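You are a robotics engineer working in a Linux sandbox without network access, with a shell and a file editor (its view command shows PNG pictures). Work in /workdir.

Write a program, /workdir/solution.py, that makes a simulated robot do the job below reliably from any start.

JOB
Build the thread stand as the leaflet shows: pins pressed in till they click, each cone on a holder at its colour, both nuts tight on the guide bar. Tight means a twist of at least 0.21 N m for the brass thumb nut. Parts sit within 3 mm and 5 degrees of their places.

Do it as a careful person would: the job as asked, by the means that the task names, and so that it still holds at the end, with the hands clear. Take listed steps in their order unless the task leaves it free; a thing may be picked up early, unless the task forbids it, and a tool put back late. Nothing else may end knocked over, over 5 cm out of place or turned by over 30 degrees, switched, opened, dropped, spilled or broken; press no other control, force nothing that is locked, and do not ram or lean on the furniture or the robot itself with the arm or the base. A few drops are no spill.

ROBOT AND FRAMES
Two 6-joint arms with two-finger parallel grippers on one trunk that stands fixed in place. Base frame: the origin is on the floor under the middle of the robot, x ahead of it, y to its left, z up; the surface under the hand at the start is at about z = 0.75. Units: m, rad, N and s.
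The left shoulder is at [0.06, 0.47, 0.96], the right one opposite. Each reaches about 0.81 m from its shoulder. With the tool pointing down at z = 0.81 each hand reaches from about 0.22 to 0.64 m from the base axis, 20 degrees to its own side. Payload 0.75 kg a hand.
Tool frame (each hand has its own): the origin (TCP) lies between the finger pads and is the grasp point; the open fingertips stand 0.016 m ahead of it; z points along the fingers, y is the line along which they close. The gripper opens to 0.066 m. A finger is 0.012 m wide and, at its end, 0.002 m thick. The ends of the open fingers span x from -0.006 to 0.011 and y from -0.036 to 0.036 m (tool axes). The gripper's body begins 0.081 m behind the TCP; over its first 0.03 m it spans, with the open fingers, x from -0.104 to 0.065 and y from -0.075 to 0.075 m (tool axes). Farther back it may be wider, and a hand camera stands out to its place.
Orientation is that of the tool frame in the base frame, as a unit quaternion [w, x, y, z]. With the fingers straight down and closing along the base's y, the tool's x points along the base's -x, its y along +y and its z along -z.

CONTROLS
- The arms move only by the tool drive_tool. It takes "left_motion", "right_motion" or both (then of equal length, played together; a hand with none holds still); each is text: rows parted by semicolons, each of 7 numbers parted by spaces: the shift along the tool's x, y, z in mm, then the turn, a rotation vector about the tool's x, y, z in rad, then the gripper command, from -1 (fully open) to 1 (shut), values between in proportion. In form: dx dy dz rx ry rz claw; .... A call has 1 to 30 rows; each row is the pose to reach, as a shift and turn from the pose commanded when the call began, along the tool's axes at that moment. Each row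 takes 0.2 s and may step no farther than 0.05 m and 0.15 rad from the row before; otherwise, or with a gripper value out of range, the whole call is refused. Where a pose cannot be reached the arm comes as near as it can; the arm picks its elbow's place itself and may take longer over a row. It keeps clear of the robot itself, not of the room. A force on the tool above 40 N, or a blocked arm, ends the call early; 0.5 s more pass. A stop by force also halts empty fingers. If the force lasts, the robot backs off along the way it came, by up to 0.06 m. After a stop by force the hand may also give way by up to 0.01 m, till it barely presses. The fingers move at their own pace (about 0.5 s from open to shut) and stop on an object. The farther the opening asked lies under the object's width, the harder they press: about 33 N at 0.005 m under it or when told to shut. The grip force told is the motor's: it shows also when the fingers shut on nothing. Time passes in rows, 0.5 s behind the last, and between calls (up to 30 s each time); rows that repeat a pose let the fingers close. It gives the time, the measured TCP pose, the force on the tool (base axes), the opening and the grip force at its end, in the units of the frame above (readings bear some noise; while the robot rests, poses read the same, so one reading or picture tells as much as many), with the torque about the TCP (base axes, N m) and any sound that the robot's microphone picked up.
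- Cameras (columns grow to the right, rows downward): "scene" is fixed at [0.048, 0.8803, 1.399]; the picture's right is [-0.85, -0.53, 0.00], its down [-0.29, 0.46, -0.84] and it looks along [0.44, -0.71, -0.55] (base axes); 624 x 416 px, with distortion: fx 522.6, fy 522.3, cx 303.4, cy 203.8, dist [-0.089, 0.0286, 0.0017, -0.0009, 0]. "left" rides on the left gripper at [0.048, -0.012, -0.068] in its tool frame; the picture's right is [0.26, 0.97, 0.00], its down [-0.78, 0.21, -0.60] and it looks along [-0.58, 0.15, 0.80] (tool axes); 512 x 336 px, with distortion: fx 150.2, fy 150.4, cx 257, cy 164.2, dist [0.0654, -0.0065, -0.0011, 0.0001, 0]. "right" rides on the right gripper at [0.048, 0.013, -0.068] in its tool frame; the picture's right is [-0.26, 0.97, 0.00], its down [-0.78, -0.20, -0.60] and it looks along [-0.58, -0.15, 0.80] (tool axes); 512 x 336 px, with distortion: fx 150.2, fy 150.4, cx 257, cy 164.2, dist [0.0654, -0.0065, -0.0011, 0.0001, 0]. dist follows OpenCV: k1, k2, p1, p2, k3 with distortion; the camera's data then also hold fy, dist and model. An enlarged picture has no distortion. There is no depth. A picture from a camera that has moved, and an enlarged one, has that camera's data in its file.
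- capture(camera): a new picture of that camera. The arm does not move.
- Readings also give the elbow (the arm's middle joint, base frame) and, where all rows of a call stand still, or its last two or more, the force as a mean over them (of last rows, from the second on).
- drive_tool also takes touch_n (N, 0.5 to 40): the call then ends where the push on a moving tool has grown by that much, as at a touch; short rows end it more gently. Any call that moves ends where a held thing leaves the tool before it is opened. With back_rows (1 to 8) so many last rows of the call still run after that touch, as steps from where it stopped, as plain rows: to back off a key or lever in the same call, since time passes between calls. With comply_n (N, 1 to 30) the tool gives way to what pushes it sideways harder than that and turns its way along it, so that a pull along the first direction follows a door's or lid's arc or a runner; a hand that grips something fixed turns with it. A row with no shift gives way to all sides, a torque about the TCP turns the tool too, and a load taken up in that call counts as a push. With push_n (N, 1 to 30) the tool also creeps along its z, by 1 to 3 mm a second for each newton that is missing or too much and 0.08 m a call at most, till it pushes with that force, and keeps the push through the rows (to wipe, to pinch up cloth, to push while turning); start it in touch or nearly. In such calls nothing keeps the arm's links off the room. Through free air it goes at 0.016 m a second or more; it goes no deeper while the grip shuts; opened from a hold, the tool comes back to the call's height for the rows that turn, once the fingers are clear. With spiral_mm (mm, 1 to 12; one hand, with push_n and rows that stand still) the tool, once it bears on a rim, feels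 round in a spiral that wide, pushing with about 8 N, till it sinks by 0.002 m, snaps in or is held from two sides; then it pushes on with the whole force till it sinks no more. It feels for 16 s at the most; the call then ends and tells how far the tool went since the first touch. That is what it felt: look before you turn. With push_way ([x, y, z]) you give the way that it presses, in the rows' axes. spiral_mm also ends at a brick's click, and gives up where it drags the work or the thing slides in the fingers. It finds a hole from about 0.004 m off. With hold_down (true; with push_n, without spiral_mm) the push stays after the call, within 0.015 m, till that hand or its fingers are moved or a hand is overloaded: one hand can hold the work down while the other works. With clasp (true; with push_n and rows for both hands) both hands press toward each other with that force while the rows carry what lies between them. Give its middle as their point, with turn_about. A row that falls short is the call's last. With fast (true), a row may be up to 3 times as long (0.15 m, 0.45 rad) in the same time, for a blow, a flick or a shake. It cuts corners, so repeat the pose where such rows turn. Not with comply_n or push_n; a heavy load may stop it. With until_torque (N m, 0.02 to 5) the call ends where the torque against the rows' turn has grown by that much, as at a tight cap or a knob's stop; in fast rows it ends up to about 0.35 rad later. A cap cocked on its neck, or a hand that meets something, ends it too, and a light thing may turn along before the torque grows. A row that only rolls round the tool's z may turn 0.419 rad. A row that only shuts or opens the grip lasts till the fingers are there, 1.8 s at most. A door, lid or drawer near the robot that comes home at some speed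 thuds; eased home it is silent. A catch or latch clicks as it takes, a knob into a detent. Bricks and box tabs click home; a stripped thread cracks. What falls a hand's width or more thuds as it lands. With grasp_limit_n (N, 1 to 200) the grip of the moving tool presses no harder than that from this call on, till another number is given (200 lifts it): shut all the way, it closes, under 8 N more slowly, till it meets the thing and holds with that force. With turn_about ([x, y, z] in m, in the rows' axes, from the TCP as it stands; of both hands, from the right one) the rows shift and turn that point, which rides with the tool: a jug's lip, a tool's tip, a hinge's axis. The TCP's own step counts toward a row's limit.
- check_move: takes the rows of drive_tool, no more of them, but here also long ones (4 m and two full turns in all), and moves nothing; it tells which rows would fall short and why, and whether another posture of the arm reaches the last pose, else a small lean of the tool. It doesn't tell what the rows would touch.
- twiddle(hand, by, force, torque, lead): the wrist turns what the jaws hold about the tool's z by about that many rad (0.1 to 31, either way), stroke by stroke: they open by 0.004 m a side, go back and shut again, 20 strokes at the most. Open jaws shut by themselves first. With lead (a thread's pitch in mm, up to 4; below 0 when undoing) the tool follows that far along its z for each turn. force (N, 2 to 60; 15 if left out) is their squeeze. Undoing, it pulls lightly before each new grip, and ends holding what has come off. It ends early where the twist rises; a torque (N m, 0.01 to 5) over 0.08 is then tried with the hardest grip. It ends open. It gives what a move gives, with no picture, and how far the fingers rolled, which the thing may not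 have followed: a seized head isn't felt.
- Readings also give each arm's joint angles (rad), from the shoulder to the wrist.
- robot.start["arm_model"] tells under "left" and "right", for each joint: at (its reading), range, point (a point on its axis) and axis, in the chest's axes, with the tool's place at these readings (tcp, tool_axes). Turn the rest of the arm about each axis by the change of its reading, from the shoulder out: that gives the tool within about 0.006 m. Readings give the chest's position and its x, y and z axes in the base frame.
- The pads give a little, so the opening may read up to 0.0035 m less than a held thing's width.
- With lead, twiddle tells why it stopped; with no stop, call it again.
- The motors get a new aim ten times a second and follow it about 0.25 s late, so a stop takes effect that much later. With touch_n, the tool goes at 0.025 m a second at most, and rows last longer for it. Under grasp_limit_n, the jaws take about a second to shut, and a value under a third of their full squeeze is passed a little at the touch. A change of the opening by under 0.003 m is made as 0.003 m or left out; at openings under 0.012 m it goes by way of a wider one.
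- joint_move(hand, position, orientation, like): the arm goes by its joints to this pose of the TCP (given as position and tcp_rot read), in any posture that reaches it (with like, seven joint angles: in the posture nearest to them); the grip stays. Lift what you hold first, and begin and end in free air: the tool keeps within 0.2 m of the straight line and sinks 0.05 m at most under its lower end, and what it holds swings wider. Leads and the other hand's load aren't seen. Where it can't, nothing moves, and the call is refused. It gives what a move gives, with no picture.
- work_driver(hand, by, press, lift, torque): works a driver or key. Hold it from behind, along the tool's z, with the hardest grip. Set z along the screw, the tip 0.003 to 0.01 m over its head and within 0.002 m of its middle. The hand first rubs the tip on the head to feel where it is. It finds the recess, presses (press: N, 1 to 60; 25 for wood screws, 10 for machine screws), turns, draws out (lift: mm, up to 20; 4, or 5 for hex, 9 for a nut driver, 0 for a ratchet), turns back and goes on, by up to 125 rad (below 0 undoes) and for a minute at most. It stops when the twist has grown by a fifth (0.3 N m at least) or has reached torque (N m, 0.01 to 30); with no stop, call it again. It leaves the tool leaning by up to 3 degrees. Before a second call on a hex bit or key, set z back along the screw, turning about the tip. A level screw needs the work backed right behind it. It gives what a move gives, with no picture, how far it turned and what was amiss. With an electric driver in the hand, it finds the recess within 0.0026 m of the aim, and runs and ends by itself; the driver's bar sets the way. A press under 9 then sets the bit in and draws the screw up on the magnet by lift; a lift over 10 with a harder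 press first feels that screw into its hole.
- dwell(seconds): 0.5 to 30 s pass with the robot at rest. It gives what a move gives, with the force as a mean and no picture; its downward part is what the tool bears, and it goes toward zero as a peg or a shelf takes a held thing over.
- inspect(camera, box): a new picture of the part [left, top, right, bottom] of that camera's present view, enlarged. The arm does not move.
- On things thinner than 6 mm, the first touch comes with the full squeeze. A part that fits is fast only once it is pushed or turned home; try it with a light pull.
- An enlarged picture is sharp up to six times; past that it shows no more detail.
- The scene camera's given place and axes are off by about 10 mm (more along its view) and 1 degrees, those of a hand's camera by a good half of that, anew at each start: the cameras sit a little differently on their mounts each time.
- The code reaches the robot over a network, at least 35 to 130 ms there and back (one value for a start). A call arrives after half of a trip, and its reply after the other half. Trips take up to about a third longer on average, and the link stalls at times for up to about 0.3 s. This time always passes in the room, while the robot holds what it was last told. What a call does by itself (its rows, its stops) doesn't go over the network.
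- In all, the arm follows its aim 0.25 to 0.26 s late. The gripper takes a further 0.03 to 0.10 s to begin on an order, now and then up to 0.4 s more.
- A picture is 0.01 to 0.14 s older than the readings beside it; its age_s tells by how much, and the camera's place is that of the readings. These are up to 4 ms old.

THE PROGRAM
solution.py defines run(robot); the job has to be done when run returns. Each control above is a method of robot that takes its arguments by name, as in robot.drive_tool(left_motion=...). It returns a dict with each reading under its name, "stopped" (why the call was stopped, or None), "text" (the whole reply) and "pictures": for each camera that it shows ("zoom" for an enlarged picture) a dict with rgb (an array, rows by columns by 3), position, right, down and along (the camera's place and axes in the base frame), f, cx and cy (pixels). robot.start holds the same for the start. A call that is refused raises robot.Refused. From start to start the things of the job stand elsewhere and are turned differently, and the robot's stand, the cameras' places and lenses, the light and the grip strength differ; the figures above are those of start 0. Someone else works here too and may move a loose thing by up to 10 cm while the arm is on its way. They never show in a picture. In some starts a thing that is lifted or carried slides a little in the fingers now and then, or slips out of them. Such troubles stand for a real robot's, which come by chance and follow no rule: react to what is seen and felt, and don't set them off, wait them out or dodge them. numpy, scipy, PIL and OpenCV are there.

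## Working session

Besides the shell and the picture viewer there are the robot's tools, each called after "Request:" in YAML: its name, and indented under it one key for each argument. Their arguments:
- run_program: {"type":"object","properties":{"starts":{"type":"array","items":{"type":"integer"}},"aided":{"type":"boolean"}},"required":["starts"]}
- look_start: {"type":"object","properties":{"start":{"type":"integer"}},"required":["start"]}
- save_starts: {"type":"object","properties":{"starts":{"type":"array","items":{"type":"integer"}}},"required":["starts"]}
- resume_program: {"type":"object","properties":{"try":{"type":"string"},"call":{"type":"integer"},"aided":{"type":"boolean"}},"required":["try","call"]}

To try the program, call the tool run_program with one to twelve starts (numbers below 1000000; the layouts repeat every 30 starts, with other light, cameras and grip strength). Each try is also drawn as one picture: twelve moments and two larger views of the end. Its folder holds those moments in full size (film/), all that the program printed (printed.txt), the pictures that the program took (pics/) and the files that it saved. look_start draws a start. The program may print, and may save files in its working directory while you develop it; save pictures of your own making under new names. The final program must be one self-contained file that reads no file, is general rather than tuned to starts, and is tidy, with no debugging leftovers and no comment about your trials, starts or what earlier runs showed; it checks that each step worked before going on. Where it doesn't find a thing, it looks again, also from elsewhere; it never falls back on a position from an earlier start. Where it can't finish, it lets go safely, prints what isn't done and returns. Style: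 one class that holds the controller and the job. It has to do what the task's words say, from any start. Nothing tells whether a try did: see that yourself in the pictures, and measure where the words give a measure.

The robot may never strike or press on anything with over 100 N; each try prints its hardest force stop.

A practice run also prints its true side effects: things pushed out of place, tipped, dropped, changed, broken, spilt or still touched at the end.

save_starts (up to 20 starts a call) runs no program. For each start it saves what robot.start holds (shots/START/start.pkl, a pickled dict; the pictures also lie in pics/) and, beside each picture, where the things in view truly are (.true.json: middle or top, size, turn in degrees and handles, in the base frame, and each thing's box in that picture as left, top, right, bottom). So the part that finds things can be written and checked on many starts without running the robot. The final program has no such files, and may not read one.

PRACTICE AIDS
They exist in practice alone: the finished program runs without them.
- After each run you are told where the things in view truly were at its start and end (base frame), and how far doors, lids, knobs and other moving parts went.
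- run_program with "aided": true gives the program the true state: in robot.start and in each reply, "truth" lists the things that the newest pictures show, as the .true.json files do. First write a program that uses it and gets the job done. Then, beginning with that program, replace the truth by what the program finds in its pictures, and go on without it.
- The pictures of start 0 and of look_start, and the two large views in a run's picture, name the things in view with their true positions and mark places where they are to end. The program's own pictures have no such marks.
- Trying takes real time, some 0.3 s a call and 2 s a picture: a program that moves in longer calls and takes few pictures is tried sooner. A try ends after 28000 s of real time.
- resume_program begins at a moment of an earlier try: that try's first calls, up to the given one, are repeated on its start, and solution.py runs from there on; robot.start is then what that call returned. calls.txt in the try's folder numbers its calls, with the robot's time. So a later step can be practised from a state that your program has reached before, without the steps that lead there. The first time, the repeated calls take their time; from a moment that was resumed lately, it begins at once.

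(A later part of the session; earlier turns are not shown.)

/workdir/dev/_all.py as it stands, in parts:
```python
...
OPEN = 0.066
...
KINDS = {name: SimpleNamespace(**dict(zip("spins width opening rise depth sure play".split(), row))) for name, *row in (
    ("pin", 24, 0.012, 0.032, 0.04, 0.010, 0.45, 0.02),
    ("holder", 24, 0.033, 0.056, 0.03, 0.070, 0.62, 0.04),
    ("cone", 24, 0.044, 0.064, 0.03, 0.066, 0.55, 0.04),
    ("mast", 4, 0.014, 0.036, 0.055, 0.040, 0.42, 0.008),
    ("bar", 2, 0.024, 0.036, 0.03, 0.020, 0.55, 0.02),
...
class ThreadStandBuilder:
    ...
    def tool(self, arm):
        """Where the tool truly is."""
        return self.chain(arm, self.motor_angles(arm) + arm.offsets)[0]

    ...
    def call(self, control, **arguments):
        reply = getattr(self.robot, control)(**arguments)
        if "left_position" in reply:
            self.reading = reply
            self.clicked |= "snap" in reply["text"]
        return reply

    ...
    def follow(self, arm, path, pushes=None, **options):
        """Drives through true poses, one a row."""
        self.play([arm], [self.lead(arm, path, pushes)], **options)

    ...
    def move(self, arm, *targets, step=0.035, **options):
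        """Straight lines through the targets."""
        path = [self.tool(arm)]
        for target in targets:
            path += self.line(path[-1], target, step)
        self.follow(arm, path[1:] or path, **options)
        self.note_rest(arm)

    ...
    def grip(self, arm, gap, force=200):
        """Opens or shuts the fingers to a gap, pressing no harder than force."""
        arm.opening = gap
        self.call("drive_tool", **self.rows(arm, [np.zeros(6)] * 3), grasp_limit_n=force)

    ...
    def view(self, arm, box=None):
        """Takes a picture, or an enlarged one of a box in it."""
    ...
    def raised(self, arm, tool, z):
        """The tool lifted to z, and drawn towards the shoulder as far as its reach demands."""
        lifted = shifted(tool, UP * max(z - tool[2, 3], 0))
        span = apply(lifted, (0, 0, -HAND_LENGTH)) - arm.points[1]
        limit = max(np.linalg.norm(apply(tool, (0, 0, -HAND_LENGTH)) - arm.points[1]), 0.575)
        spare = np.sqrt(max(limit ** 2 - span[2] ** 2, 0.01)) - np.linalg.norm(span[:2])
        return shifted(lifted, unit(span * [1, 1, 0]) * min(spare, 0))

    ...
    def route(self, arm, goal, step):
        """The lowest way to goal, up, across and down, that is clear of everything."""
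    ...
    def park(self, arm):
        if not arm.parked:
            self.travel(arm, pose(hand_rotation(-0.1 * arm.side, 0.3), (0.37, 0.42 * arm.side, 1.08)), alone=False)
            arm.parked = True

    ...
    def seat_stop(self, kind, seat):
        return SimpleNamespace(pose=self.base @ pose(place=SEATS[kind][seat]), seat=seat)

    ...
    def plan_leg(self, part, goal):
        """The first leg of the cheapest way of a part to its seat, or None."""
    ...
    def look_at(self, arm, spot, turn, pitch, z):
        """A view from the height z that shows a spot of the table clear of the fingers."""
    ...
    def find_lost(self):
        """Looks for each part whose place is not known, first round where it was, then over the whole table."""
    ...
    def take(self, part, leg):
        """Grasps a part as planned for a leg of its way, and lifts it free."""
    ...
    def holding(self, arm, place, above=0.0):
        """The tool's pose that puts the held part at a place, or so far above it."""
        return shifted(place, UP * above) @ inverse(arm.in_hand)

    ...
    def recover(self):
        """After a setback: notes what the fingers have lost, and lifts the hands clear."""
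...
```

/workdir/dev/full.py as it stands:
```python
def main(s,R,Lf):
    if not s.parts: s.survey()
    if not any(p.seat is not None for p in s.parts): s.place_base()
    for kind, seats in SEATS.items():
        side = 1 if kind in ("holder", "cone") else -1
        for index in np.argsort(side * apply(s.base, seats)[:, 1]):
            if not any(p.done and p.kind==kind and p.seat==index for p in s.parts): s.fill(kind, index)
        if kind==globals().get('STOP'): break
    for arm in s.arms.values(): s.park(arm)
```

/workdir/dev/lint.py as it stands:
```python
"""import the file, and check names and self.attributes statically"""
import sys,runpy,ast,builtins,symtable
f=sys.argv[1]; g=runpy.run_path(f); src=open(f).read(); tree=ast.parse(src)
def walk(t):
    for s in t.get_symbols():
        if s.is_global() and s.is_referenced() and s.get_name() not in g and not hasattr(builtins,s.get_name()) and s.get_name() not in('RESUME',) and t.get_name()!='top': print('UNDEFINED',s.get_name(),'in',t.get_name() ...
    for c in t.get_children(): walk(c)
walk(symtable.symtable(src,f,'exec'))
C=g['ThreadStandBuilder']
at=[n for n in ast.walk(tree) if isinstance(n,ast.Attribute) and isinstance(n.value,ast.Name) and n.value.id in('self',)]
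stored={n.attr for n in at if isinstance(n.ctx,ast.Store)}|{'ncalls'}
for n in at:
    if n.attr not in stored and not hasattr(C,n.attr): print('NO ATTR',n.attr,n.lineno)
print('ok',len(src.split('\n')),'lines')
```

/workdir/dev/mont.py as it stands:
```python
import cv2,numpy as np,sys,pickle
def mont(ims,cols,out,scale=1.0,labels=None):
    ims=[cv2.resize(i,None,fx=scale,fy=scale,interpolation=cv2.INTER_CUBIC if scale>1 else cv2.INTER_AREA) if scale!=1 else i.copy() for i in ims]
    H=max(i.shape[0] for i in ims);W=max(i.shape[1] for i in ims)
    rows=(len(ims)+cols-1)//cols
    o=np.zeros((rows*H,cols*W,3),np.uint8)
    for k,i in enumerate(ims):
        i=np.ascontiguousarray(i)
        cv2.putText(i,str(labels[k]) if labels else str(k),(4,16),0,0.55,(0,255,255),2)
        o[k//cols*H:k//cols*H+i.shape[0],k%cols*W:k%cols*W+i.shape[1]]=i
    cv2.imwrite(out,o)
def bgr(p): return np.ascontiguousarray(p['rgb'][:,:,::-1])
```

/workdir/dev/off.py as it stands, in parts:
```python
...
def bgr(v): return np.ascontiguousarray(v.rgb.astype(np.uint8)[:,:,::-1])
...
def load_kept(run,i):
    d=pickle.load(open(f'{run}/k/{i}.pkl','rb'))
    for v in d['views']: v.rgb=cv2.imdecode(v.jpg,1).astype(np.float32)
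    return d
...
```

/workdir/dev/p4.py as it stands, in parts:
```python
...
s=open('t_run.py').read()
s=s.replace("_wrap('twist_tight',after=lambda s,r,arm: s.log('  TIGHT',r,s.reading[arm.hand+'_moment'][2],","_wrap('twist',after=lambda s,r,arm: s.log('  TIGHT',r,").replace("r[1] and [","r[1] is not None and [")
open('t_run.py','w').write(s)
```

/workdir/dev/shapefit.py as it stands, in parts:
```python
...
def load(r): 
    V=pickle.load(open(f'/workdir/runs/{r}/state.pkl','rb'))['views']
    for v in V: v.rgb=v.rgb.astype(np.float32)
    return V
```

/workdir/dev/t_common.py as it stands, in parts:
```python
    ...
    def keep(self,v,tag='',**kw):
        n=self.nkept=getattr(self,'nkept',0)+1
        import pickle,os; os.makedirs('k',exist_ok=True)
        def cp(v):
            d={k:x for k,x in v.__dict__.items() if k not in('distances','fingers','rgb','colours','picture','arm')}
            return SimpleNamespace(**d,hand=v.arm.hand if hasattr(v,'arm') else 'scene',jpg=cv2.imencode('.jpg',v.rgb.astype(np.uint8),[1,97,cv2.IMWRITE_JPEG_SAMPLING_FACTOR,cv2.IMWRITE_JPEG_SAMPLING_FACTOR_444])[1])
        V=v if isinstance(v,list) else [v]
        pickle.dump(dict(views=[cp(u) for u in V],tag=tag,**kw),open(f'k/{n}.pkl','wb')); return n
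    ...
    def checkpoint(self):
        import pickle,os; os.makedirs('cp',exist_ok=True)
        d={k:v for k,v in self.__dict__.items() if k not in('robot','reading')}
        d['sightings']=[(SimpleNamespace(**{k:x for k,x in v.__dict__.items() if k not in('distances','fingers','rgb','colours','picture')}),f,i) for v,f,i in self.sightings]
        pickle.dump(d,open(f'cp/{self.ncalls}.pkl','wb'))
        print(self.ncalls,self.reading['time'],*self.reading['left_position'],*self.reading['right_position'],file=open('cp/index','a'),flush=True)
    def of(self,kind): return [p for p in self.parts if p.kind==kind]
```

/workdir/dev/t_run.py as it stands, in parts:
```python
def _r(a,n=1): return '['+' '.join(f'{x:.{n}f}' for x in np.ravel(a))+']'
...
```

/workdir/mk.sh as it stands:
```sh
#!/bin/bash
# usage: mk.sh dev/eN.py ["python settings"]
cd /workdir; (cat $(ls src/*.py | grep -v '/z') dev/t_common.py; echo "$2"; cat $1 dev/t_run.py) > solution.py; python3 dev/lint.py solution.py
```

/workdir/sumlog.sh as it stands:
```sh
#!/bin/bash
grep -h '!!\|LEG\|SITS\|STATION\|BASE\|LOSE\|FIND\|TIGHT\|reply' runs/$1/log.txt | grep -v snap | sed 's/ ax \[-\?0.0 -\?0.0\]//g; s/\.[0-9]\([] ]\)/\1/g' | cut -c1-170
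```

Request:
resume_program:
  try: "053_start134"
  call: 35

```text
start 134: the program ran to its end; ended at 316 s after 169 calls; force stops 0; side effects: none; picture: runs/054_start134/film.png
truly, at the start (base frame, m): thread stand base middle [0.449, -0.09, 0.778], turned -1.0 degrees; cone holder middle [0.34, 0.175, 0.779], turned -90.0 degrees; red thread cone middle [0.53, 0.299, 0.811], turned 1.0 degrees; cone holder middle [0.42, 0.175, 0.779], turned -90.0 degrees; yellow thread cone middle [0.446, 0.362, 0.803], turned -59.0 degrees; cone holder middle [0.5, 0.175, 0.779], turned -90.0 degrees; green thread cone middle [0.614, 0.333, 0.807], turned 8.0 degrees; cone holder middle [0.627, 0.171, 0.778], turned 177.0 degrees; blue thread cone middle [0.42, 0.265, 0.811], turned -90.0 degrees; square mast middle [0.404, -0.472, 0.861], turned -91.0 degrees; square mast middle [0.403, -0.536, 0.861], turned -91.0 degrees; thread guide bar middle [0.298, -0.407, 0.772], turned -91.0 degrees; spool pin middle [0.406, -0.276, 0.8], turned -91.0 degrees; spool pin middle [0.405, -0.321, 0.8], turned -91.0 degrees; spool pin middle [0.405, -0.366, 0.8], turned -91.0 degrees; spool pin middle [0.404, -0.411, 0.8], turned -91.0 degrees
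truly, at the end (base frame, m): thread stand base middle [0.397, -0.083, 0.778], turned -64.0 degrees; cone holder middle [0.34, 0.175, 0.779], turned -90.0 degrees; red thread cone middle [0.53, 0.299, 0.811], turned 1.0 degrees; cone holder middle [0.42, 0.175, 0.779], turned -90.0 degrees; yellow thread cone middle [0.446, 0.362, 0.803], turned -59.0 degrees; cone holder middle [0.5, 0.175, 0.779], turned -90.0 degrees; green thread cone middle [0.614, 0.333, 0.807], turned 8.0 degrees; cone holder middle [0.627, 0.171, 0.778], turned 177.0 degrees; blue thread cone middle [0.42, 0.265, 0.811], turned -90.0 degrees; square mast middle [0.403, -0.472, 0.861], turned -91.0 degrees; square mast middle [0.403, -0.536, 0.861], turned -91.0 degrees; thread guide bar middle [0.298, -0.407, 0.772], turned -91.0 degrees; spool pin middle [0.337, 0.008, 0.796], turned -119.0 degrees; spool pin middle [0.368, -0.057, 0.796], turned -123.0 degrees; spool pin middle [0.4, -0.121, 0.796], turned 14.0 degrees; spool pin middle [0.434, -0.185, 0.796], turned 159.0 degrees
resume ('053_start134', 35)
done [4, 0, 0, 0, 0, 0] wall 238 cpu 11 sim 316.3
```

```bash
cd /workdir && ./mk.sh dev/full.py && grep ' 590\|^590' runs/053_start148/cp/index; ./sumlog.sh 054_start134 | head -20
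```

```text
ok 2170 lines
590 779.7 0.371 0.4187 1.0773 0.3105 0.0544 1.0178
75 c36 STATION [410 -70 750] yaw -69 ['[-91 40 0]', '[-1 40 -0]']
142 c67 STATION [392 -82 750] yaw -64 False
142 c67 BASE [392 -82 750] yaw -64
142 c67  LEG pin [400 -274 760] yaw -91 cost 3 right grasp 64 [89 10 0] to 0 [332 8 756] yaw 56
191 c108  LEG pin [399 -319 760] yaw -91 cost 3 right grasp 64 [89 10 0] to 1 [365 -55 756] ax [0 -0] yaw 57
235 c150  LEG pin [398 -364 760] yaw -91 cost 3 right grasp 64 [-76 20 -0] to 2 [396 -120 756] ax [0 -0] yaw 27
267 c175  LEG pin [397 -409 760] yaw -91 cost 4 right grasp 60 [-106 38 0] to 3 [428 -184 755] ax [-0 -0] yaw 146
```

Request:
resume_program:
  try: "053_start148"
  call: 590

```text
start 148: the program ran to its end; ended at 1083 s after 187 calls; force stops 0; side effects: none; picture: runs/055_start148/film.png
truly, at the start (base frame, m): thread stand base middle [0.367, -0.053, 0.778], turned -60.0 degrees; cone holder middle [0.24, 0.175, 0.779], turned -90.0 degrees; red thread cone middle [0.429, 0.341, 0.803], turned -177.0 degrees; cone holder middle [0.32, 0.175, 0.779], turned -90.0 degrees; yellow thread cone middle [0.24, 0.265, 0.811], turned -90.0 degrees; cone holder middle [0.4, 0.175, 0.779], turned -90.0 degrees; green thread cone middle [0.48, 0.265, 0.811], turned -90.0 degrees; cone holder middle [0.48, 0.175, 0.779], turned -90.0 degrees; blue thread cone middle [0.383, 0.391, 0.772], turned 156.0 degrees; square mast middle [0.347, -0.494, 0.861], turned -91.0 degrees; square mast middle [0.346, -0.558, 0.861], turned -91.0 degrees; thread guide bar middle [0.243, -0.428, 0.772], turned -91.0 degrees; spool pin middle [0.352, -0.298, 0.8], turned -91.0 degrees; spool pin middle [0.351, -0.343, 0.8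], turned -91.0 degrees; spool pin middle [0.35, -0.388, 0.8], turned -91.0 degrees; spool pin middle [0.349, -0.433, 0.8], turned -91.0 degrees
truly, at the end (base frame, m): thread stand base middle [0.259, -0.064, 0.778], turned -90.0 degrees; cone holder middle [0.246, -0.171, 0.787], turned -45.0 degrees; red thread cone middle [0.246, 0.044, 0.823], turned 141.0 degrees; cone holder middle [0.246, -0.028, 0.787], turned -119.0 degrees; yellow thread cone middle [0.246, -0.028, 0.823], turned -119.0 degrees; cone holder middle [0.246, -0.1, 0.787], turned -159.0 degrees; green thread cone middle [0.246, -0.101, 0.823], turned -139.0 degrees; cone holder middle [0.247, 0.044, 0.787], turned -121.0 degrees; blue thread cone middle [0.245, -0.171, 0.823], turned 65.0 degrees; square mast middle [0.307, 0.07, 0.869], turned 90.0 degrees; square mast middle [0.306, -0.199, 0.869], turned 0.0 degrees; thread guide bar middle [0.307, -0.064, 0.956], turned -90.0 degrees; brass thumb nut middle [0.308, 0.07, 0.968], turned 15.0 degrees; brass thumb nut middle [0.307, -0.198, 0.969], turned -154.0 degrees; mast board middle [0.299, -0.429, 0.768], turned -91.0 degrees; thread cone board middle [0.36, 0.22, 0.754], turned -90.0 degrees
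resume ('053_start148', 590)
914 c668 !! Setback a nut is not where it was
done [4, 4, 4, 2, 1, 2] wall 623 cpu 6 sim 1082.6
```

```bash
cd /workdir && sed -n 1,400p runs/055_start148/log.txt | grep -v '    move\|    grip' | cut -c1-150 | head -90
```

```text
780 c590 ADVANCE nut 0
784 c591     travel right [0.370 -0.420 1.080] [6 17 0] err [-0.1 -0.5 -1.6] [-0.4 0.3 0.0] F [5 1 2] gap 0.0462
788 c592     travel left [0.311 0.073 1.020] [-90 -0 0] err [0.5 0.4 0.3] [0.1 -0.0 -0.1] F [-3 6 -1] gap 0.0378
788 c593       #209 base n 63 sh 0.78 mv [-0.5 -0.7 0.2 0.1 0.1 0.1]
788 c594       #210 nut [308.3 71.4 967.8] ax [-0.3 -0.5] yaw 90 sh 0.86 mv [-2.0 -1.3 2.6]
791 c596       #211 nut [308.6 70.3 967.7] ax [-0.2 -0.4] yaw 90 sh 0.92 mv [0.3 -1.1 -0.1]
805 c602       #212 nut [309.5 70.7 966.7] ax [-0.3 -0.7] yaw 91 sh 0.88 mv [0.9 0.3 -1.0]
817 c608       #213 nut [309.0 70.5 966.4] ax [-0.4 -0.6] yaw 91 sh 0.91 mv [-0.5 -0.2 -0.3]
830 c614       #214 nut [309.2 70.7 965.4] ax [-0.4 -0.5] yaw 92 sh 0.89 mv [0.3 0.2 -1.0]
842 c620       #215 nut [309.0 70.5 964.7] ax [-0.4 -0.6] yaw 92 sh 0.89 mv [-0.2 -0.2 -0.6]
855 c626       #216 nut [309.4 71.0 963.7] ax [-0.3 -0.9] yaw 92 sh 0.90 mv [0.4 0.5 -1.1]
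866 c633       #217 nut [309.3 70.9 963.1] ax [-0.3 -0.8] yaw 91 sh 0.88 mv [-0.1 -0.1 -0.6]
879 c639       #218 nut [309.5 70.2 962.5] ax [-0.4 -0.8] yaw 92 sh 0.91 mv [0.3 -0.7 -0.6]
887 c641    reply drive_tool ['stopped in row 13 (left hand): the torque grew by the amount asked; the commanded pose is now the measured one']
892 c644       #219 nut [309.3 70.9 961.6] ax [-0.3 -0.8] yaw 92 sh 0.87 mv [-0.2 0.6 -0.9]
903 c657   TIGHT 0.39 -2.33
905 c660       #220 nut [309.3 70.9 961.6] ax [-0.3 -0.8] yaw 93 sh 0.89 mv [-0.1 0.0 -0.0]
908 c662 ADVANCE nut 1
908 c664  LEG nut [300.7 -439.9 758.0] ax [0.0 0.0] yaw -91 cost 4.7 right grasp 21 [14 -0 0] to 1 [311.2 -197.3 959.5] ax [0.1 -0.1] yaw 90
912 c665     travel left [0.370 0.420 1.080] [-6 17 -0] err [2.2 0.5 -0.6] [0.1 -0.1 0.1] F [5 -0 4] gap 0.0382
914 c666     travel right [0.301 -0.440 0.896] [14 -0 0] err [-0.9 -1.2 -0.2] [-0.3 0.1 0.5] F [1 0 3] gap 0.0462
914 c668       #221 nut [309.1 -440.3 758.2] ax [-0.0 -0.1] yaw -91 sh 0.22 mv [8.4 -0.4 0.2]
914 c668   LOSE nut yellow None [300.7 -439.9 758.0] ax [0.0 0.0] yaw -91
914 c668 !! Setback a nut is not where it was
922 c672     travel right [0.279 -0.432 0.980] [-50 6 -0] err [-0.0 -0.7 -0.8] [-0.3 0.3 -0.1] F [4 0 -0] gap 0.066
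928 c674     travel right [0.303 -0.463 0.980] [64 6 0] err [1.3 0.8 0.9] [0.2 -0.2 -0.1] F [-3 1 -2] gap 0.066
928 c675   FIND nut yellow ['[300.1 -509.5 757.0] ax [0.0 0.0] yaw 0']
928 c675 ADVANCE nut 1
928 c677  LEG nut [300.1 -509.5 757.0] ax [0.0 0.0] yaw 0 cost 5.0 right grasp 21 [-15 -0 0] to 1 [311.2 -197.3 959.5] ax [0.1 -0.1] yaw 90
933 c678     travel right [0.300 -0.510 0.896] [-15 -0 0] err [-0.8 -0.5 -0.5] [0.0 0.2 0.1] F [-0 -0 3] gap 0.046
933 c680       #222 nut [298.6 -509.5 760.1] ax [-0.3 -0.1] yaw 0 sh 0.92 mv [-1.5 0.0 3.1]
934 c682       #223 nut [298.6 -509.8 759.3] ax [-0.4 0.0] yaw 0 sh 0.90 mv [-0.1 -0.3 -0.8]
940 c688       #224 nut [298.8 -511.0 789.9] ax [0.2 -0.4] yaw -14 sh 0.93 mv [-0.5 -1.2 0.4]
947 c689     travel right [0.310 -0.196 1.027] [90 1 -0] err [0.3 0.4 0.6] [0.4 -0.3 -0.1] F [-4 -4 -3] gap 0.025
947 c690       #225 base n 119 sh 0.96 mv [0.5 -0.3 0.8 0.0 0.1 -0.0]
947 c691       #226 nut [311.1 -197.5 1006.1] ax [-0.1 -0.3] yaw 90 sh 0.93 mv [-0.5 -0.8 -0.0]
947 c692       #227 stud [310.1 -196.1 972.8] ax [0.2 -0.0] yaw -90 sh 0.85 mv [-1.4 1.0 0.0]
952 c694    peck 6.0 err [-0.1 -0.4 -6.0] [-0.2 0.1 0.0] F [1 1 7] gap 0.025
952 c695       #228 nut [309.9 -197.1 966.8] ax [0.1 0.2] yaw 90 sh 0.92 mv [-0.0 -0.5 -0.0]
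955 c698 ADVANCE nut 1
956 c699     travel right [0.311 -0.197 1.021] [90 -0 0] err [-0.0 -0.9 -0.6] [-0.3 -0.2 -0.0] F [0 0 3] gap 0.0381
956 c700       #229 base n 103 sh 0.93 mv [0.9 -0.4 0.7 0.0 0.1 0.0]
956 c701       #230 nut [309.7 -196.6 966.6] ax [0.2 0.1] yaw 90 sh 0.82 mv [-2.1 0.8 0.9]
958 c703       #231 nut [309.6 -195.4 966.7] ax [-0.5 0.3] yaw 90 sh 0.86 mv [-0.0 1.2 0.1]
972 c709       #232 nut [309.6 -195.4 966.0] ax [-0.5 0.5] yaw 91 sh 0.88 mv [-0.1 -0.0 -0.7]
984 c715       #233 nut [309.8 -195.4 965.3] ax [-0.6 0.6] yaw 92 sh 0.90 mv [0.2 -0.0 -0.7]
997 c721       #234 nut [309.9 -195.8 964.5] ax [-0.6 0.4] yaw 92 sh 0.88 mv [0.1 -0.4 -0.8]
1009 c727       #235 nut [309.5 -195.6 963.7] ax [-0.6 0.4] yaw 93 sh 0.88 mv [-0.4 0.2 -0.8]
1021 c733       #236 nut [309.8 -195.1 963.0] ax [-0.6 0.4] yaw 93 sh 0.87 mv [0.2 0.5 -0.7]
1035 c741       #237 nut [310.0 -195.0 962.2] ax [-0.6 0.6] yaw 94 sh 0.91 mv [0.2 0.2 -0.8]
1048 c747       #238 nut [309.6 -195.5 961.5] ax [-0.6 0.4] yaw 94 sh 0.90 mv [-0.4 -0.6 -0.8]
1057 c752    reply drive_tool ['stopped in row 11 (right hand): the torque grew by the amount asked; the commanded pose is now the measured one']
1061 c755       #239 nut [311.0 -193.9 961.1] ax [-0.0 0.7] yaw 93 sh 0.91 mv [1.4 1.6 -0.4]
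1074 c771   TIGHT 0.34 -2.20
1076 c774       #240 nut [311.2 -194.6 960.7] ax [0.0 0.6] yaw 94 sh 0.88 mv [0.2 -0.7 -0.5]
1083 c777     travel right [0.370 -0.420 1.080] [6 17 0] err [-0.7 0.2 0.3] [0.0 -0.2 0.2] F [6 1 3] gap 0.0378
```

```bash
cd /workdir && grep -l . runs/*/log.txt | wc -l; grep -H 'slipped\|come up with' runs/*/log.txt | cut -c1-150; for r in runs/04[5-9]* runs/05*; do echo -n "$(basename $r): "; tail -1 $r/printed.txt | cut -c1-60; done
```

```text
36
runs/044_start30/log.txt:1068 c757 !! Setback the bar has slipped from the fingers
runs/053_start127/log.txt:484 c332 !! Setback a cone does not come up with the fingers
045_start30: done [4, 4, 4, 2, 1, 2] wall 889 cpu 10 sim 1230.9
046_start115: AttributeError: type object 'ThreadStandBuilder' has no attr
046_start58: AttributeError: type object 'ThreadStandBuilder' has no attr
046_start63: AttributeError: type object 'ThreadStandBuilder' has no attr
046_start71: AttributeError: type object 'ThreadStandBuilder' has no attr
046_start72: AttributeError: type object 'ThreadStandBuilder' has no attr
046_start79: AttributeError: type object 'ThreadStandBuilder' has no attr
047_start115: done [4, 4, 4, 2, 1, 2] wall 2079 cpu 74 sim 1396.4
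047_start58: done [1, 0, 0, 0, 0, 0] wall 368 cpu 26 sim 321.2
047_start63: done [4, 4, 4, 0, 0, 0] wall 1521 cpu 81 sim 1294.9
047_start71: done [1, 0, 0, 0, 0, 0] wall 675 cpu 43 sim 652.1
047_start72: done [4, 4, 4, 2, 1, 2] wall 2091 cpu 60 sim 1201.5
047_start79: done [2, 0, 0, 0, 0, 0] wall 459 cpu 31 sim 430.9
048_start71: done [2, 0, 0, 0, 0, 0] wall 186 cpu 5 sim 389.8
049_start79: done [4, 0, 0, 0, 0, 0] wall 272 cpu 6 sim 367.4
050_start71: done [4, 0, 0, 0, 0, 0] wall 196 cpu 4 sim 431.3
051_start58: done [4, 0, 0, 0, 0, 0] wall 201 cpu 5 sim 350.7
052_start63: done [4, 4, 4, 2, 1, 2] wall 1760 cpu 31 sim 1208.4
053_start120: done [4, 4, 4, 2, 1, 2] wall 1798 cpu 60 sim 1214.0
053_start127: done [4, 4, 4, 2, 1, 2] wall 1803 cpu 69 sim 1262.6
053_start134: done [0, 0, 0, 0, 0, 0] wall 183 cpu 29 sim 128.5
053_start140: done [4, 3, 0, 0, 0, 0] wall 766 cpu 56 sim 706.3
053_start145: done [4, 4, 4, 2, 1, 2] wall 1602 cpu 65 sim 1102.9
053_start148: done [4, 4, 4, 2, 1, 2] wall 2182 cpu 63 sim 1328.1
054_start134: done [4, 0, 0, 0, 0, 0] wall 238 cpu 11 sim 316.3
055_start148: done [4, 4, 4, 2, 1, 2] wall 623 cpu 6 sim 1082.6
```

```bash
cd /workdir && grep -H '!!' runs/04[4-9]*/log.txt runs/05*/log.txt | cut -c6-130 | sed 's/.log.txt//; s/Setback //' | head -70; grep -n -B12 -A12 'LOSE holder' runs/053_start140/log.txt | head -60 | cut -c1-170
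```

```text
044_start115:520 c331 !! a move was cut short: stopped in row 8 (left hand): the held thing left the tool; th
044_start115:544 c347 !! a move was cut short: stopped in row 1 (left hand): the force on the tool passed its
044_start115:556 c357 !! a move was cut short: stopped in row 6 (left hand): the force on the tool passed its
044_start115:567 c367 !! a move was cut short: stopped in row 7 (left hand): the force on the tool passed its
044_start115:578 c377 !! a move was cut short: stopped in row 7 (left hand): the force on the tool passed its
044_start115:590 c388 !! a move was cut short: stopped in row 1 (left hand): the force on the tool passed its
044_start115:602 c398 !! a move was cut short: stopped in row 6 (left hand): the force on the tool passed its
044_start115:613 c408 !! a move was cut short: stopped in row 7 (left hand): the force on the tool passed its
044_start115:625 c419 !! a move was cut short: stopped in row 1 (left hand): the force on the tool passed its
044_start115:637 c429 !! a move was cut short: stopped in row 6 (left hand): the force on the tool passed its
044_start115:648 c440 !! a move was cut short: stopped in row 1 (left hand): the force on the tool passed its
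044_start115:661 c450 !! a move was cut short: stopped in row 6 (left hand): the force on the tool passed its
044_start115:664 c452 !! Unfinished a cone could not be fitted
044_start30:443 c261 !! a holder is not where it was
044_start30:723 c504 !! a mast does not go into its socket
044_start30:818 c590 !! the mast meets nothing where it should
044_start30:899 c652 !! the right arm does not reach [0.289 0.082 0.983]
044_start30:901 c653 !! the right arm does not reach [ 0.208 -0.098  1.251]
044_start30:902 c654 !! the right arm does not reach [ 0.193 -0.129  1.276]
044_start30:934 c681 !! a bar sticks above its seat
044_start30:938 c684 !! the base is not where it was
044_start30:941 c687 !! the base is not where it was
044_start30:1035 c736 !! a bar sticks above its seat
044_start30:1058 c754 !! the right arm does not reach [0.276 0.068 0.987]
044_start30:1060 c755 !! a move was cut short: stopped in row 6 (right hand): the force on the tool passed it
044_start30:1060 c755 !! the right arm does not reach [ 0.228 -0.041  1.18 ]
044_start30:1062 c756 !! a move was cut short: stopped in row 6 (right hand): the held thing left the tool; t
044_start30:1068 c757 !! the bar has slipped from the fingers
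044_start33:114 c45 !! a move was cut short: stopped in row 11 (left hand): the held thing left the tool; the
044_start33:432 c232 !! a holder does not go on
044_start33:679 c410 !! a move was cut short: out of reach
044_start33:680 c411 !! a move was cut short: out of reach
044_start33:689 c417 !! a move was cut short: out of reach
044_start33:691 c419 !! a move was cut short: out of reach
044_start33:692 c420 !! a move was cut short: out of reach
044_start33:694 c422 !! a move was cut short: out of reach
044_start33:695 c423 !! a move was cut short: out of reach
044_start33:697 c425 !! a move was cut short: out of reach
044_start33:698 c426 !! a move was cut short: out of reach
044_start33:700 c428 !! a move was cut short: out of reach
044_start33:702 c429 !! a move was cut short: out of reach
044_start33:704 c431 !! a move was cut short: out of reach
044_start33:705 c432 !! a move was cut short: out of reach
044_start33:707 c434 !! a move was cut short: out of reach
044_start33:708 c435 !! a move was cut short: out of reach
044_start33:710 c437 !! a move was cut short: out of reach
044_start33:711 c438 !! a move was cut short: out of reach
044_start33:713 c440 !! a move was cut short: out of reach
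044_start33:953 c628 !! a nut is not where it was
044_start33:994 c645 !! a nut is not where it was
044_start37:328 c180 !! a cone has been moved
044_start37:358 c192 !! a cone has been moved
044_start37:387 c204 !! a cone has been moved
044_start37:416 c216 !! a cone has been moved
044_start37:446 c228 !! a cone has been moved
044_start37:475 c240 !! a cone has been moved
044_start37:504 c252 !! a cone has been moved
044_start37:1185 c738 !! a nut is not where it was
044_start58:226 c117 !! a pin is not where it was
044_start58:360 c193 !! a pin is out of reach
044_start58:363 c195 !! a pin is out of reach
044_start58:367 c197 !! a pin is out of reach
044_start58:369 c199 !! a pin is out of reach
044_start58:371 c201 !! a pin is out of reach
044_start58:374 c203 !! a pin is out of reach
044_start58:376 c205 !! a pin is out of reach
044_start58:378 c207 !! a pin is out of reach
044_start58:380 c209 !! a pin is out of reach
044_start58:382 c211 !! a pin is out of reach
044_start58:384 c213 !! a pin is out of reach
395-460 c313     travel left [0.241 0.272 0.896] [-90 -5 0] err [0.1 0.7 0.1] [-0.1 0.1 -0.1] F [4 -5 -0] gap 0.0563
396-460 c315       #108 holder [240.9 277.9 758.4] ax [-0.4 -0.1] yaw 0 sh 0.97 mv [-0.3 0.6 2.1]
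397-460 c315       #109 holder [240.9 277.9 758.4] ax [-0.4 -0.0] yaw -4 sh 0.96 mv [-0.3 0.6 2.1]
398-462 c316     move err [-0.9 0.9 0.6] [0.0 0.2 -0.1] F [1 -0 2] gap 0.0563
399-462 c317       #110 holder [240.4 278.2 758.2] ax [-0.4 0.0] yaw 0 sh 0.94 mv [-0.5 0.3 -0.2]
400-462 c317       #111 holder [240.4 278.2 758.2] ax [-0.4 -0.0] yaw -1 sh 0.96 mv [-0.5 0.3 -0.2]
401-464 c318     move err [0.3 0.7 0.1] [0.2 0.2 -0.1] F [-0 -2 3] gap 0.0563
402-466 c319     grip [241.0 279.8 791.7] F [1 -1 6] gap 0.0315
403-467 c320     move err [0.9 0.1 -0.4] [0.1 0.0 0.1] F [0 -1 -6] gap 0.0315
404-467 c321       #112 holder [241.4 274.3 786.8] ax [-0.3 0.1] yaw -90 sh 0.93 mv [-0.6 -5.1 -0.3]
405-473 c322    reply drive_tool ['stopped in row 22 (left hand): the held thing left the tool; the commanded pose is now the measured one']
406-473 c322 !! Setback a move was cut short: stopped in row 22 (left hand): the held thing left the tool; the commanded pose is now the measured one
407:473 c322   LOSE holder grey None [240.4 278.2 758.2] ax [-0.4 0.0] yaw 0
408-474 c323     grip [299.8 93.8 885.1] F [-1 1 -0] gap 0.0199
409-476 c324     move err [0.0 -0.3 7.5] [-0.6 -0.7 0.5] F [1 -1 -4] gap 0.0199
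410-477 c325     grip [300.4 93.5 973.2] F [2 -2 -3] gap 0.0659
411-480 c326     travel left [0.279 0.106 0.980] [-0 6 0] err [1.8 0.6 3.3] [-0.4 -0.4 0.1] F [4 -7 1] gap 0.0659
412-486 c328     travel left [0.319 0.108 0.980] [-115 6 0] err [1.9 -0.5 3.9] [-0.3 -0.2 0.3] F [-4 5 -2] gap 0.0659
413-486 c329       #113 holder [308.6 93.6 770.9] ax [-0.1 0.5] yaw 128 sh 0.36 mv [2.5 2.3 2.9]
414-486 c329       #114 holder [306.7 87.3 787.2] ax [-0.3 -0.3] yaw 128 sh 0.38 mv [0.6 -4.0 7.3]
415-486 c329       #115 holder [305.2 88.3 793.9] ax [-0.3 -0.2] yaw 128 sh 0.41 mv [-0.9 -3.1 2.0]
416-486 c329       #116 holder [311.6 89.7 811.4] ax [0.2 -0.1] yaw 128 sh 0.45 mv [5.5 -1.6 7.4]
417-486 c329       #117 holder [306.2 92.7 817.5] ax [-0.2 -0.1] yaw 128 sh 0.45 mv [0.1 1.4 1.6]
418-486 c329       #118 holder [310.6 92.4 829.7] ax [0.3 0.3] yaw 128 sh 0.42 mv [4.5 1.0 1.7]
419-486 c329   FIND holder grey ['[390.5 155.0 778.6] ax [-7.1 -53.7] yaw 82']
420-486 c329 ADVANCE holder 3
421-486 c329  LEG holder [390.5 155.0 778.6] ax [-7.1 -53.7] yaw 82 None
422:486 c329   LOSE holder grey None [390.5 155.0 778.6] ax [-7.1 -53.7] yaw 82
423-486 c329 !! Setback a holder is out of reach
424-489 c330     grip [321.2 106.9 984.2] F [-4 4 -1] gap 0.0659
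425-491 c331     move err [1.4 1.4 0.9] [-0.2 -0.4 0.1] F [-4 5 -3] gap 0.0659
426-492 c332     grip [322.8 108.3 1062.7] F [-5 6 -3] gap 0.0659
427-498 c333     travel left [0.365 0.142 0.980] [12 6 0] err [1.2 0.6 -0.3] [0.3 -0.2 -0.0] F [2 -2 3] gap 0.0659
428-504 c335     travel left [0.404 0.152 0.980] [-103 6 0] err [0.0 -1.3 2.7] [-0.1 -0.0 0.4] F [-5 3 -2] gap 0.0659
429-504 c336   FIND holder grey ['[391.0 154.5 778.0] ax [-7.1 -53.7] yaw 82']
430-504 c336 ADVANCE holder 3
431-504 c336  LEG holder [391.0 154.5 778.0] ax [-7.1 -53.7] yaw 82 None
432:504 c336   LOSE holder grey None [391.0 154.5 778.0] ax [-7.1 -53.7] yaw 82
433-504 c336 !! Setback a holder is out of reach
434-507 c337     grip [404.7 151.5 982.5] F [-6 5 -2] gap 0.0659
435-509 c338     move err [0.2 1.3 1.8] [-0.1 -0.4 0.2] F [-7 6 -4] gap 0.0659
436-510 c339     grip [405.0 152.7 1061.9] F [-6 5 -4] gap 0.0659
437-516 c340     travel left [0.366 0.142 0.980] [12 6 -0] err [-0.5 -0.4 -0.2] [-0.2 -0.3 -0.2] F [6 -8 0] gap 0.0659
438-522 c342     travel left [0.404 0.152 0.980] [-103 6 0] err [0.6 -0.3 0.9] [-0.0 0.1 0.1] F [-5 4 -2] gap 0.0659
439-522 c343   FIND holder grey ['[390.8 154.5 778.3] ax [-7.0 -53.7] yaw 83']
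440-522 c343 ADVANCE holder 3
441-522 c343  LEG holder [390.8 154.5 778.3] ax [-7.0 -53.7] yaw 83 None
442:522 c343   LOSE holder grey None [390.8 154.5 778.3] ax [-7.0 -53.7] yaw 83
443-522 c343 !! Setback a holder is out of reach
444-525 c344     grip [405.0 151.2 981.0] F [-4 3 -1] gap 0.0659
445-527 c345     move err [-0.1 0.9 1.2] [-0.2 -0.2 0.1] F [-6 5 -4] gap 0.0659
446-528 c346     grip [405.0 152.1 1061.3] F [-6 5 -4] gap 0.0659
447-534 c347     travel left [0.366 0.142 0.980] [12 6 0] err [-0.5 -1.1 1.6] [-0.1 -0.3 -0.4] F [3 -4 -1] gap 0.0659
448-540 c349     travel left [0.404 0.152 0.980] [-103 6 0] err [0.9 -1.2 0.5] [0.1 0.2 -0.1] F [-6 4 -2] gap 0.0659
449-540 c350   FIND holder grey ['[390.9 154.4 778.0] ax [-7.1 -53.7] yaw 83']
450-540 c350 ADVANCE holder 3
451-540 c350  LEG holder [390.9 154.4 778.0] ax [-7.1 -53.7] yaw 83 None
452:540 c350   LOSE holder grey None [390.9 154.4 778.0] ax [-7.1 -53.7] yaw 83
453-540 c350 !! Setback a holder is out of reach
454-543 c351     grip [405.4 150.5 980.6] F [-4 3 -1] gap 0.0659
```

```bash
cd /workdir && head -4 runs/053_start145/cp/index; grep -m1 -B3 -A22 'STATION' runs/053_start145/log.txt | cut -c1-110 | head -8; grep -m1 BASE runs/053_start145/log.txt; python3 -c "
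import json;d=json.load(open('shots/0/pics/000_scene.true.json'));print(type(d)); print(d[0] if isinstance(d,list) else list(d.items())[:1])" | cut -c1-600
cat > dev/drop.py <<'E'
def truth(s,kinds=None):
    r=s.robot.capture(camera='scene')
    return r.get('truth')
def main(s,R,Lf):
    rnd=np.random.default_rng(SEED)
    for kind,k,seat in DROPS:
        part=s.of(kind)[k]
        try:
            for _ in range(3):
                try:
                    s.find_lost(); leg=s.plan_leg(part,s.seat_stop(kind,seat)); s.take(part,leg); break
                except Setback: s.recover()
            arm=leg.arm
            lack,path=s.route(arm,s.holding(arm,leg.pose,KINDS[kind].depth+0.024),0.03)
            n=int(len(path)*rnd.uniform(0.45,0.85))
            s.follow(arm,path[1:n-3]); arm.held=None; arm.opening=min(KINDS[kind].width+0.01,OPEN)
            s.follow(arm,path[n-3:n]); spot=s.tool(arm)[:3,3]; s.grip(arm,OPEN); s.call('dwell',seconds=2)
            s.move(arm,s.raised(arm,s.tool(arm),1.06))
            s.parts[:]=[p for p in s.parts if p is not part]
            views=[]; tr=[]
            for turn in (1.0,-1.0):
                s.look_at(arm,spot,turn,0.1,0.98); r=s.robot.capture(camera=arm.hand); tr.append(r.get('truth')); views.append(s.view(arm))
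            n=s.keep(views,'drop',kind=kind,truth=tr,spot=spot); s.checkpoint()
            print(kind,n,s.ncalls,_r(spot,3))
        except Setback: s.recover()
    for arm in s.arms.values(): s.park(arm)
    s.keep(SimpleNamespace(rgb=s.robot.capture(camera='scene')['pictures']['scene']['rgb']),'scene')
E
./mk.sh dev/drop.py "SEED=1; DROPS=[('pin',0,0),('pin',1,2),('pin',2,3),('nut',0,0),('nut',1,1),('holder',0,0),('holder',1,1),('holder',2,3),('mast',0,0),('mast',0,1),('bar',0,0)]"
```

```text
35 77.2 0.3741 0.4295 1.0841 0.3318 -0.3276 1.0413
67 155.3 0.4075 0.018 0.9149 0.3791 -0.4136 1.0876
97 191.9 0.3695 0.4283 1.0776 0.3062 0.0342 0.8675
128 226.2 0.3692 0.4288 1.0785 0.3615 -0.0139 0.8677
77 c35  part holder grey [450.1 220.0 758.7] ax [0.0 0.0] yaw 0
77 c35  part holder grey [574.1 213.5 757.6] ax [12.5 -0.4] yaw -2
77 c35 base [393.0 -21.5 750.0] ax [0.0 0.0] yaw 140
77 c37 STATION [390.0 -60.0 750.0] ax [0.0 0.0] yaw 140 ['[-40 10 0]', '[50 10 -0]']
104 c38     travel right [0.370 -0.420 1.080] [6 17 0] err [2.1 0.1 3.4] [0.3 -0.8 0.1] F [2 2 0] gap 0.066
108 c39     travel left [0.251 0.035 0.896] [-40 10 0] err [-0.7 -1.4 2.2] [-0.4 -0.0 -0.2] F [-2 6 -0] gap 0.
108 c40       #11 base n 278 sh 0.95 mv [0.9 -1.5 0.3 0.2 0.2 -0.0]
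109 c41     move err [-1.4 0.5 -0.4] [-0.1 -0.0 -0.2] F [0 -1 3] gap 0.054
155 c67 BASE [384.0 -54.8 750.0] ax [0.0 0.0] yaw 141
<class 'dict'>
[('time_s', 0.0)]
ok 2188 lines
```

Request:
resume_program:
  try: "053_start145"
  call: 67
  aided: true

```text
start 145: the program ran to its end; ended at 228 s after 46 calls; force stops 0; side effects: none; picture: runs/056_start145/film.png
truly, at the start (base frame, m): thread stand base middle [0.397, -0.018, 0.778], turned 141.0 degrees; cone holder middle [0.29, 0.225, 0.779], turned -90.0 degrees; red thread cone middle [0.45, 0.315, 0.811], turned -90.0 degrees; cone holder middle [0.37, 0.225, 0.779], turned -90.0 degrees; yellow thread cone middle [0.29, 0.315, 0.811], turned -90.0 degrees; cone holder middle [0.45, 0.225, 0.779], turned -90.0 degrees; green thread cone middle [0.537, 0.401, 0.803], turned -115.0 degrees; cone holder middle [0.579, 0.22, 0.778], turned 82.0 degrees; blue thread cone middle [0.359, 0.385, 0.807], turned -1.0 degrees; square mast middle [0.371, -0.43, 0.861], turned -92.0 degrees; square mast middle [0.369, -0.494, 0.861], turned -92.0 degrees; thread guide bar middle [0.268, -0.363, 0.772], turned -92.0 degrees; spool pin middle [0.378, -0.234, 0.8], turned -92.0 degrees; spool pin middle [0.377, -0.279, 0.8], turned -92.0 degrees; spool pin middle [0.375, -0.324, 0.8], turned -92.0 degrees; spool pin middle [0.373, -0.369, 0.8], turned -92.0 degrees
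truly, at the end (base frame, m): thread stand base middle [0.388, -0.051, 0.778], turned 142.0 degrees; cone holder middle [0.29, 0.225, 0.779], turned -90.0 degrees; red thread cone middle [0.45, 0.315, 0.811], turned -90.0 degrees; cone holder middle [0.37, 0.225, 0.779], turned -90.0 degrees; yellow thread cone middle [0.29, 0.315, 0.811], turned -90.0 degrees; cone holder middle [0.45, 0.225, 0.779], turned -90.0 degrees; green thread cone middle [0.537, 0.401, 0.803], turned -115.0 degrees; cone holder middle [0.579, 0.22, 0.778], turned 82.0 degrees; blue thread cone middle [0.359, 0.385, 0.807], turned -1.0 degrees; square mast middle [0.371, -0.43, 0.861], turned -92.0 degrees; square mast middle [0.369, -0.494, 0.861], turned -92.0 degrees; thread guide bar middle [0.268, -0.363, 0.772], turned -92.0 degrees; spool pin middle [0.429, -0.179, 0.79], turned -114.0 degrees; spool pin middle [0.377, -0.279, 0.8], turned -92.0 degrees; spool pin middle [0.419, -0.005, 0.772], turned 119.0 degrees; spool pin middle [0.373, -0.369, 0.8], turned -92.0 degrees
resume ('053_start145', 67)
pin 22 90 [0.463 -0.133 0.941]
pin 26 113 [0.374 -0.034 0.939]
Traceback (most recent call last):
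  File "solution.py", line 2185, in run
    try: main(s,s.arms['right'],s.arms['left'])
         ~~~~^^^^^^^^^^^^^^^^^^^^^^^^^^^^^^^^^^
  File "solution.py", line 2094, in main
    part=s.of(kind)[k]
         ~~~~~~~~~~^^^
IndexError: list index out of range

done [0, 0, 0, 0, 0, 0] wall 62 cpu 2 sim 227.5
```

```bash
cd /workdir && ./mk.sh dev/drop.py "SEED=2; DROPS=[('pin',0,0),('pin',0,2),('pin',0,3),('nut',0,0),('nut',0,1),('holder',0,0),('holder',0,1),('holder',0,3),('mast',0,0),('mast',0,1),('bar',0,0)]"
```

```text
ok 2188 lines
```

Request:
resume_program:
  try: "053_start145"
  call: 67
  aided: true

```text
start 145: the program ran to its end; ended at 543 s after 273 calls; force stops 0; side effects: ts mast1 was dropped, not set down; ts nut1 was dropped, not set down; ts bar was dropped, not set down; ts mast0 was dropped, not set down; picture: runs/057_start145/film.png
truly, at the start (base frame, m): thread stand base middle [0.397, -0.018, 0.778], turned 141.0 degrees; cone holder middle [0.29, 0.225, 0.779], turned -90.0 degrees; red thread cone middle [0.45, 0.315, 0.811], turned -90.0 degrees; cone holder middle [0.37, 0.225, 0.779], turned -90.0 degrees; yellow thread cone middle [0.29, 0.315, 0.811], turned -90.0 degrees; cone holder middle [0.45, 0.225, 0.779], turned -90.0 degrees; green thread cone middle [0.537, 0.401, 0.803], turned -115.0 degrees; cone holder middle [0.579, 0.22, 0.778], turned 82.0 degrees; blue thread cone middle [0.359, 0.385, 0.807], turned -1.0 degrees; square mast middle [0.371, -0.43, 0.861], turned -92.0 degrees; square mast middle [0.369, -0.494, 0.861], turned -92.0 degrees; thread guide bar middle [0.268, -0.363, 0.772], turned -92.0 degrees; spool pin middle [0.378, -0.234, 0.8], turned -92.0 degrees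; spool pin middle [0.377, -0.279, 0.8], turned -92.0 degrees; spool pin middle [0.375, -0.324, 0.8], turned -92.0 degrees; spool pin middle [0.373, -0.369, 0.8], turned -92.0 degrees
truly, at the end (base frame, m): thread stand base middle [0.388, -0.051, 0.778], turned 142.0 degrees; cone holder middle [0.497, -0.004, 0.771], turned 177.0 degrees; red thread cone middle [0.45, 0.315, 0.811], turned -90.0 degrees; cone holder middle [0.382, 0.2, 0.779], turned -93.0 degrees; yellow thread cone middle [0.29, 0.315, 0.811], turned -90.0 degrees; cone holder middle [0.453, 0.212, 0.779], turned -97.0 degrees; green thread cone middle [0.537, 0.401, 0.803], turned -115.0 degrees; cone holder middle [0.579, 0.22, 0.778], turned 82.0 degrees; blue thread cone middle [0.359, 0.385, 0.807], turned -1.0 degrees; square mast middle [0.44, -0.364, 0.853], turned -43.0 degrees; square mast middle [0.386, -0.189, 0.853], turned -57.0 degrees; thread guide bar middle [0.292, -0.332, 0.769], turned -84.0 degrees; spool pin middle [0.436, -0.245, 0.756], turned -151.0 degrees; spool pin middle [0.384, -0.256, 0.81], turned -96.0 degrees; spool pin middle [0.361, -0.031, 0.806], turned 26.0 degrees; spool pin middle [0.373, -0.369, 0.8], turned -92.0 degrees
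resume ('053_start145', 67)
pin 22 90 [0.439 -0.166 0.940]
pin 26 112 [0.389 -0.157 0.940]
pin 30 136 [0.332 -0.002 0.940]
261 c142 !! Setback a nut lies otherwise than it seemed
nut 36 166 [0.339 -0.330 0.903]
296 c172 !! Setback a nut is not where it was
nut 41 203 [0.333 -0.150 0.974]
holder 47 227 [0.494 -0.066 0.906]
holder 53 250 [0.404 0.136 0.910]
holder 59 273 [0.439 0.199 0.912]
mast 62 294 [0.458 -0.319 1.011]
mast 65 315 [0.322 -0.086 1.012]
bar 69 338 [0.331 -0.245 0.952]
done [0, 0, 0, 0, 0, 0] wall 298 cpu 10 sim 542.9
```

```bash
cd /workdir && cat > /tmp/a.py <<'E'
import sys; sys.path.insert(0,'/workdir/dev')
from off import *
run='runs/057_start145'
d=load_kept(run,69); print([ (t if not isinstance(t,(list,dict)) else str(t)[:700]) for t in d['truth']][:1])
ims=[]
for n in (22,30,41,69):
    d=load_kept(run,n)
    for v in d['views']: ims.append(bgr(v))
cv2.imwrite('v/a.png',np.vstack([np.hstack(ims[i:i+2]) for i in range(0,8,2)]))
E
python3 /tmp/a.py
```

```text
["[{'name': 'thread stand base', 'centre': [0.388, -0.051, 0.778], 'size': [0.31, 0.134, 0.056], 'yaw': 142.0, 'tilt': 0, 'foot_top_z': [0.75, 0.806]}, {'name': 'cone holder', 'centre': [0.497, -0.004, 0.771], 'size': [0.06, 0.06, 0.043], 'yaw': 177.0, 'tilt': 0, 'foot_top_z': [0.75, 0.793]}, {'name': 'red thread cone', 'centre': [0.45, 0.315, 0.811], 'size': [0.055, 0.055, 0.106], 'yaw': -90.0, 'tilt': 0, 'foot_top_z': [0.758, 0.864]}, {'name': 'cone holder', 'centre': [0.382, 0.2, 0.779], 'size': [0.06, 0.06, 0.043], 'yaw': -93.0, 'tilt': 0, 'foot_top_z': [0.758, 0.801]}, {'name': 'yellow thread cone', 'centre': [0.29, 0.315, 0.811], 'size': [0.055, 0.055, 0.106], 'yaw': -90.0, 'tilt': 0, 'f"]
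```

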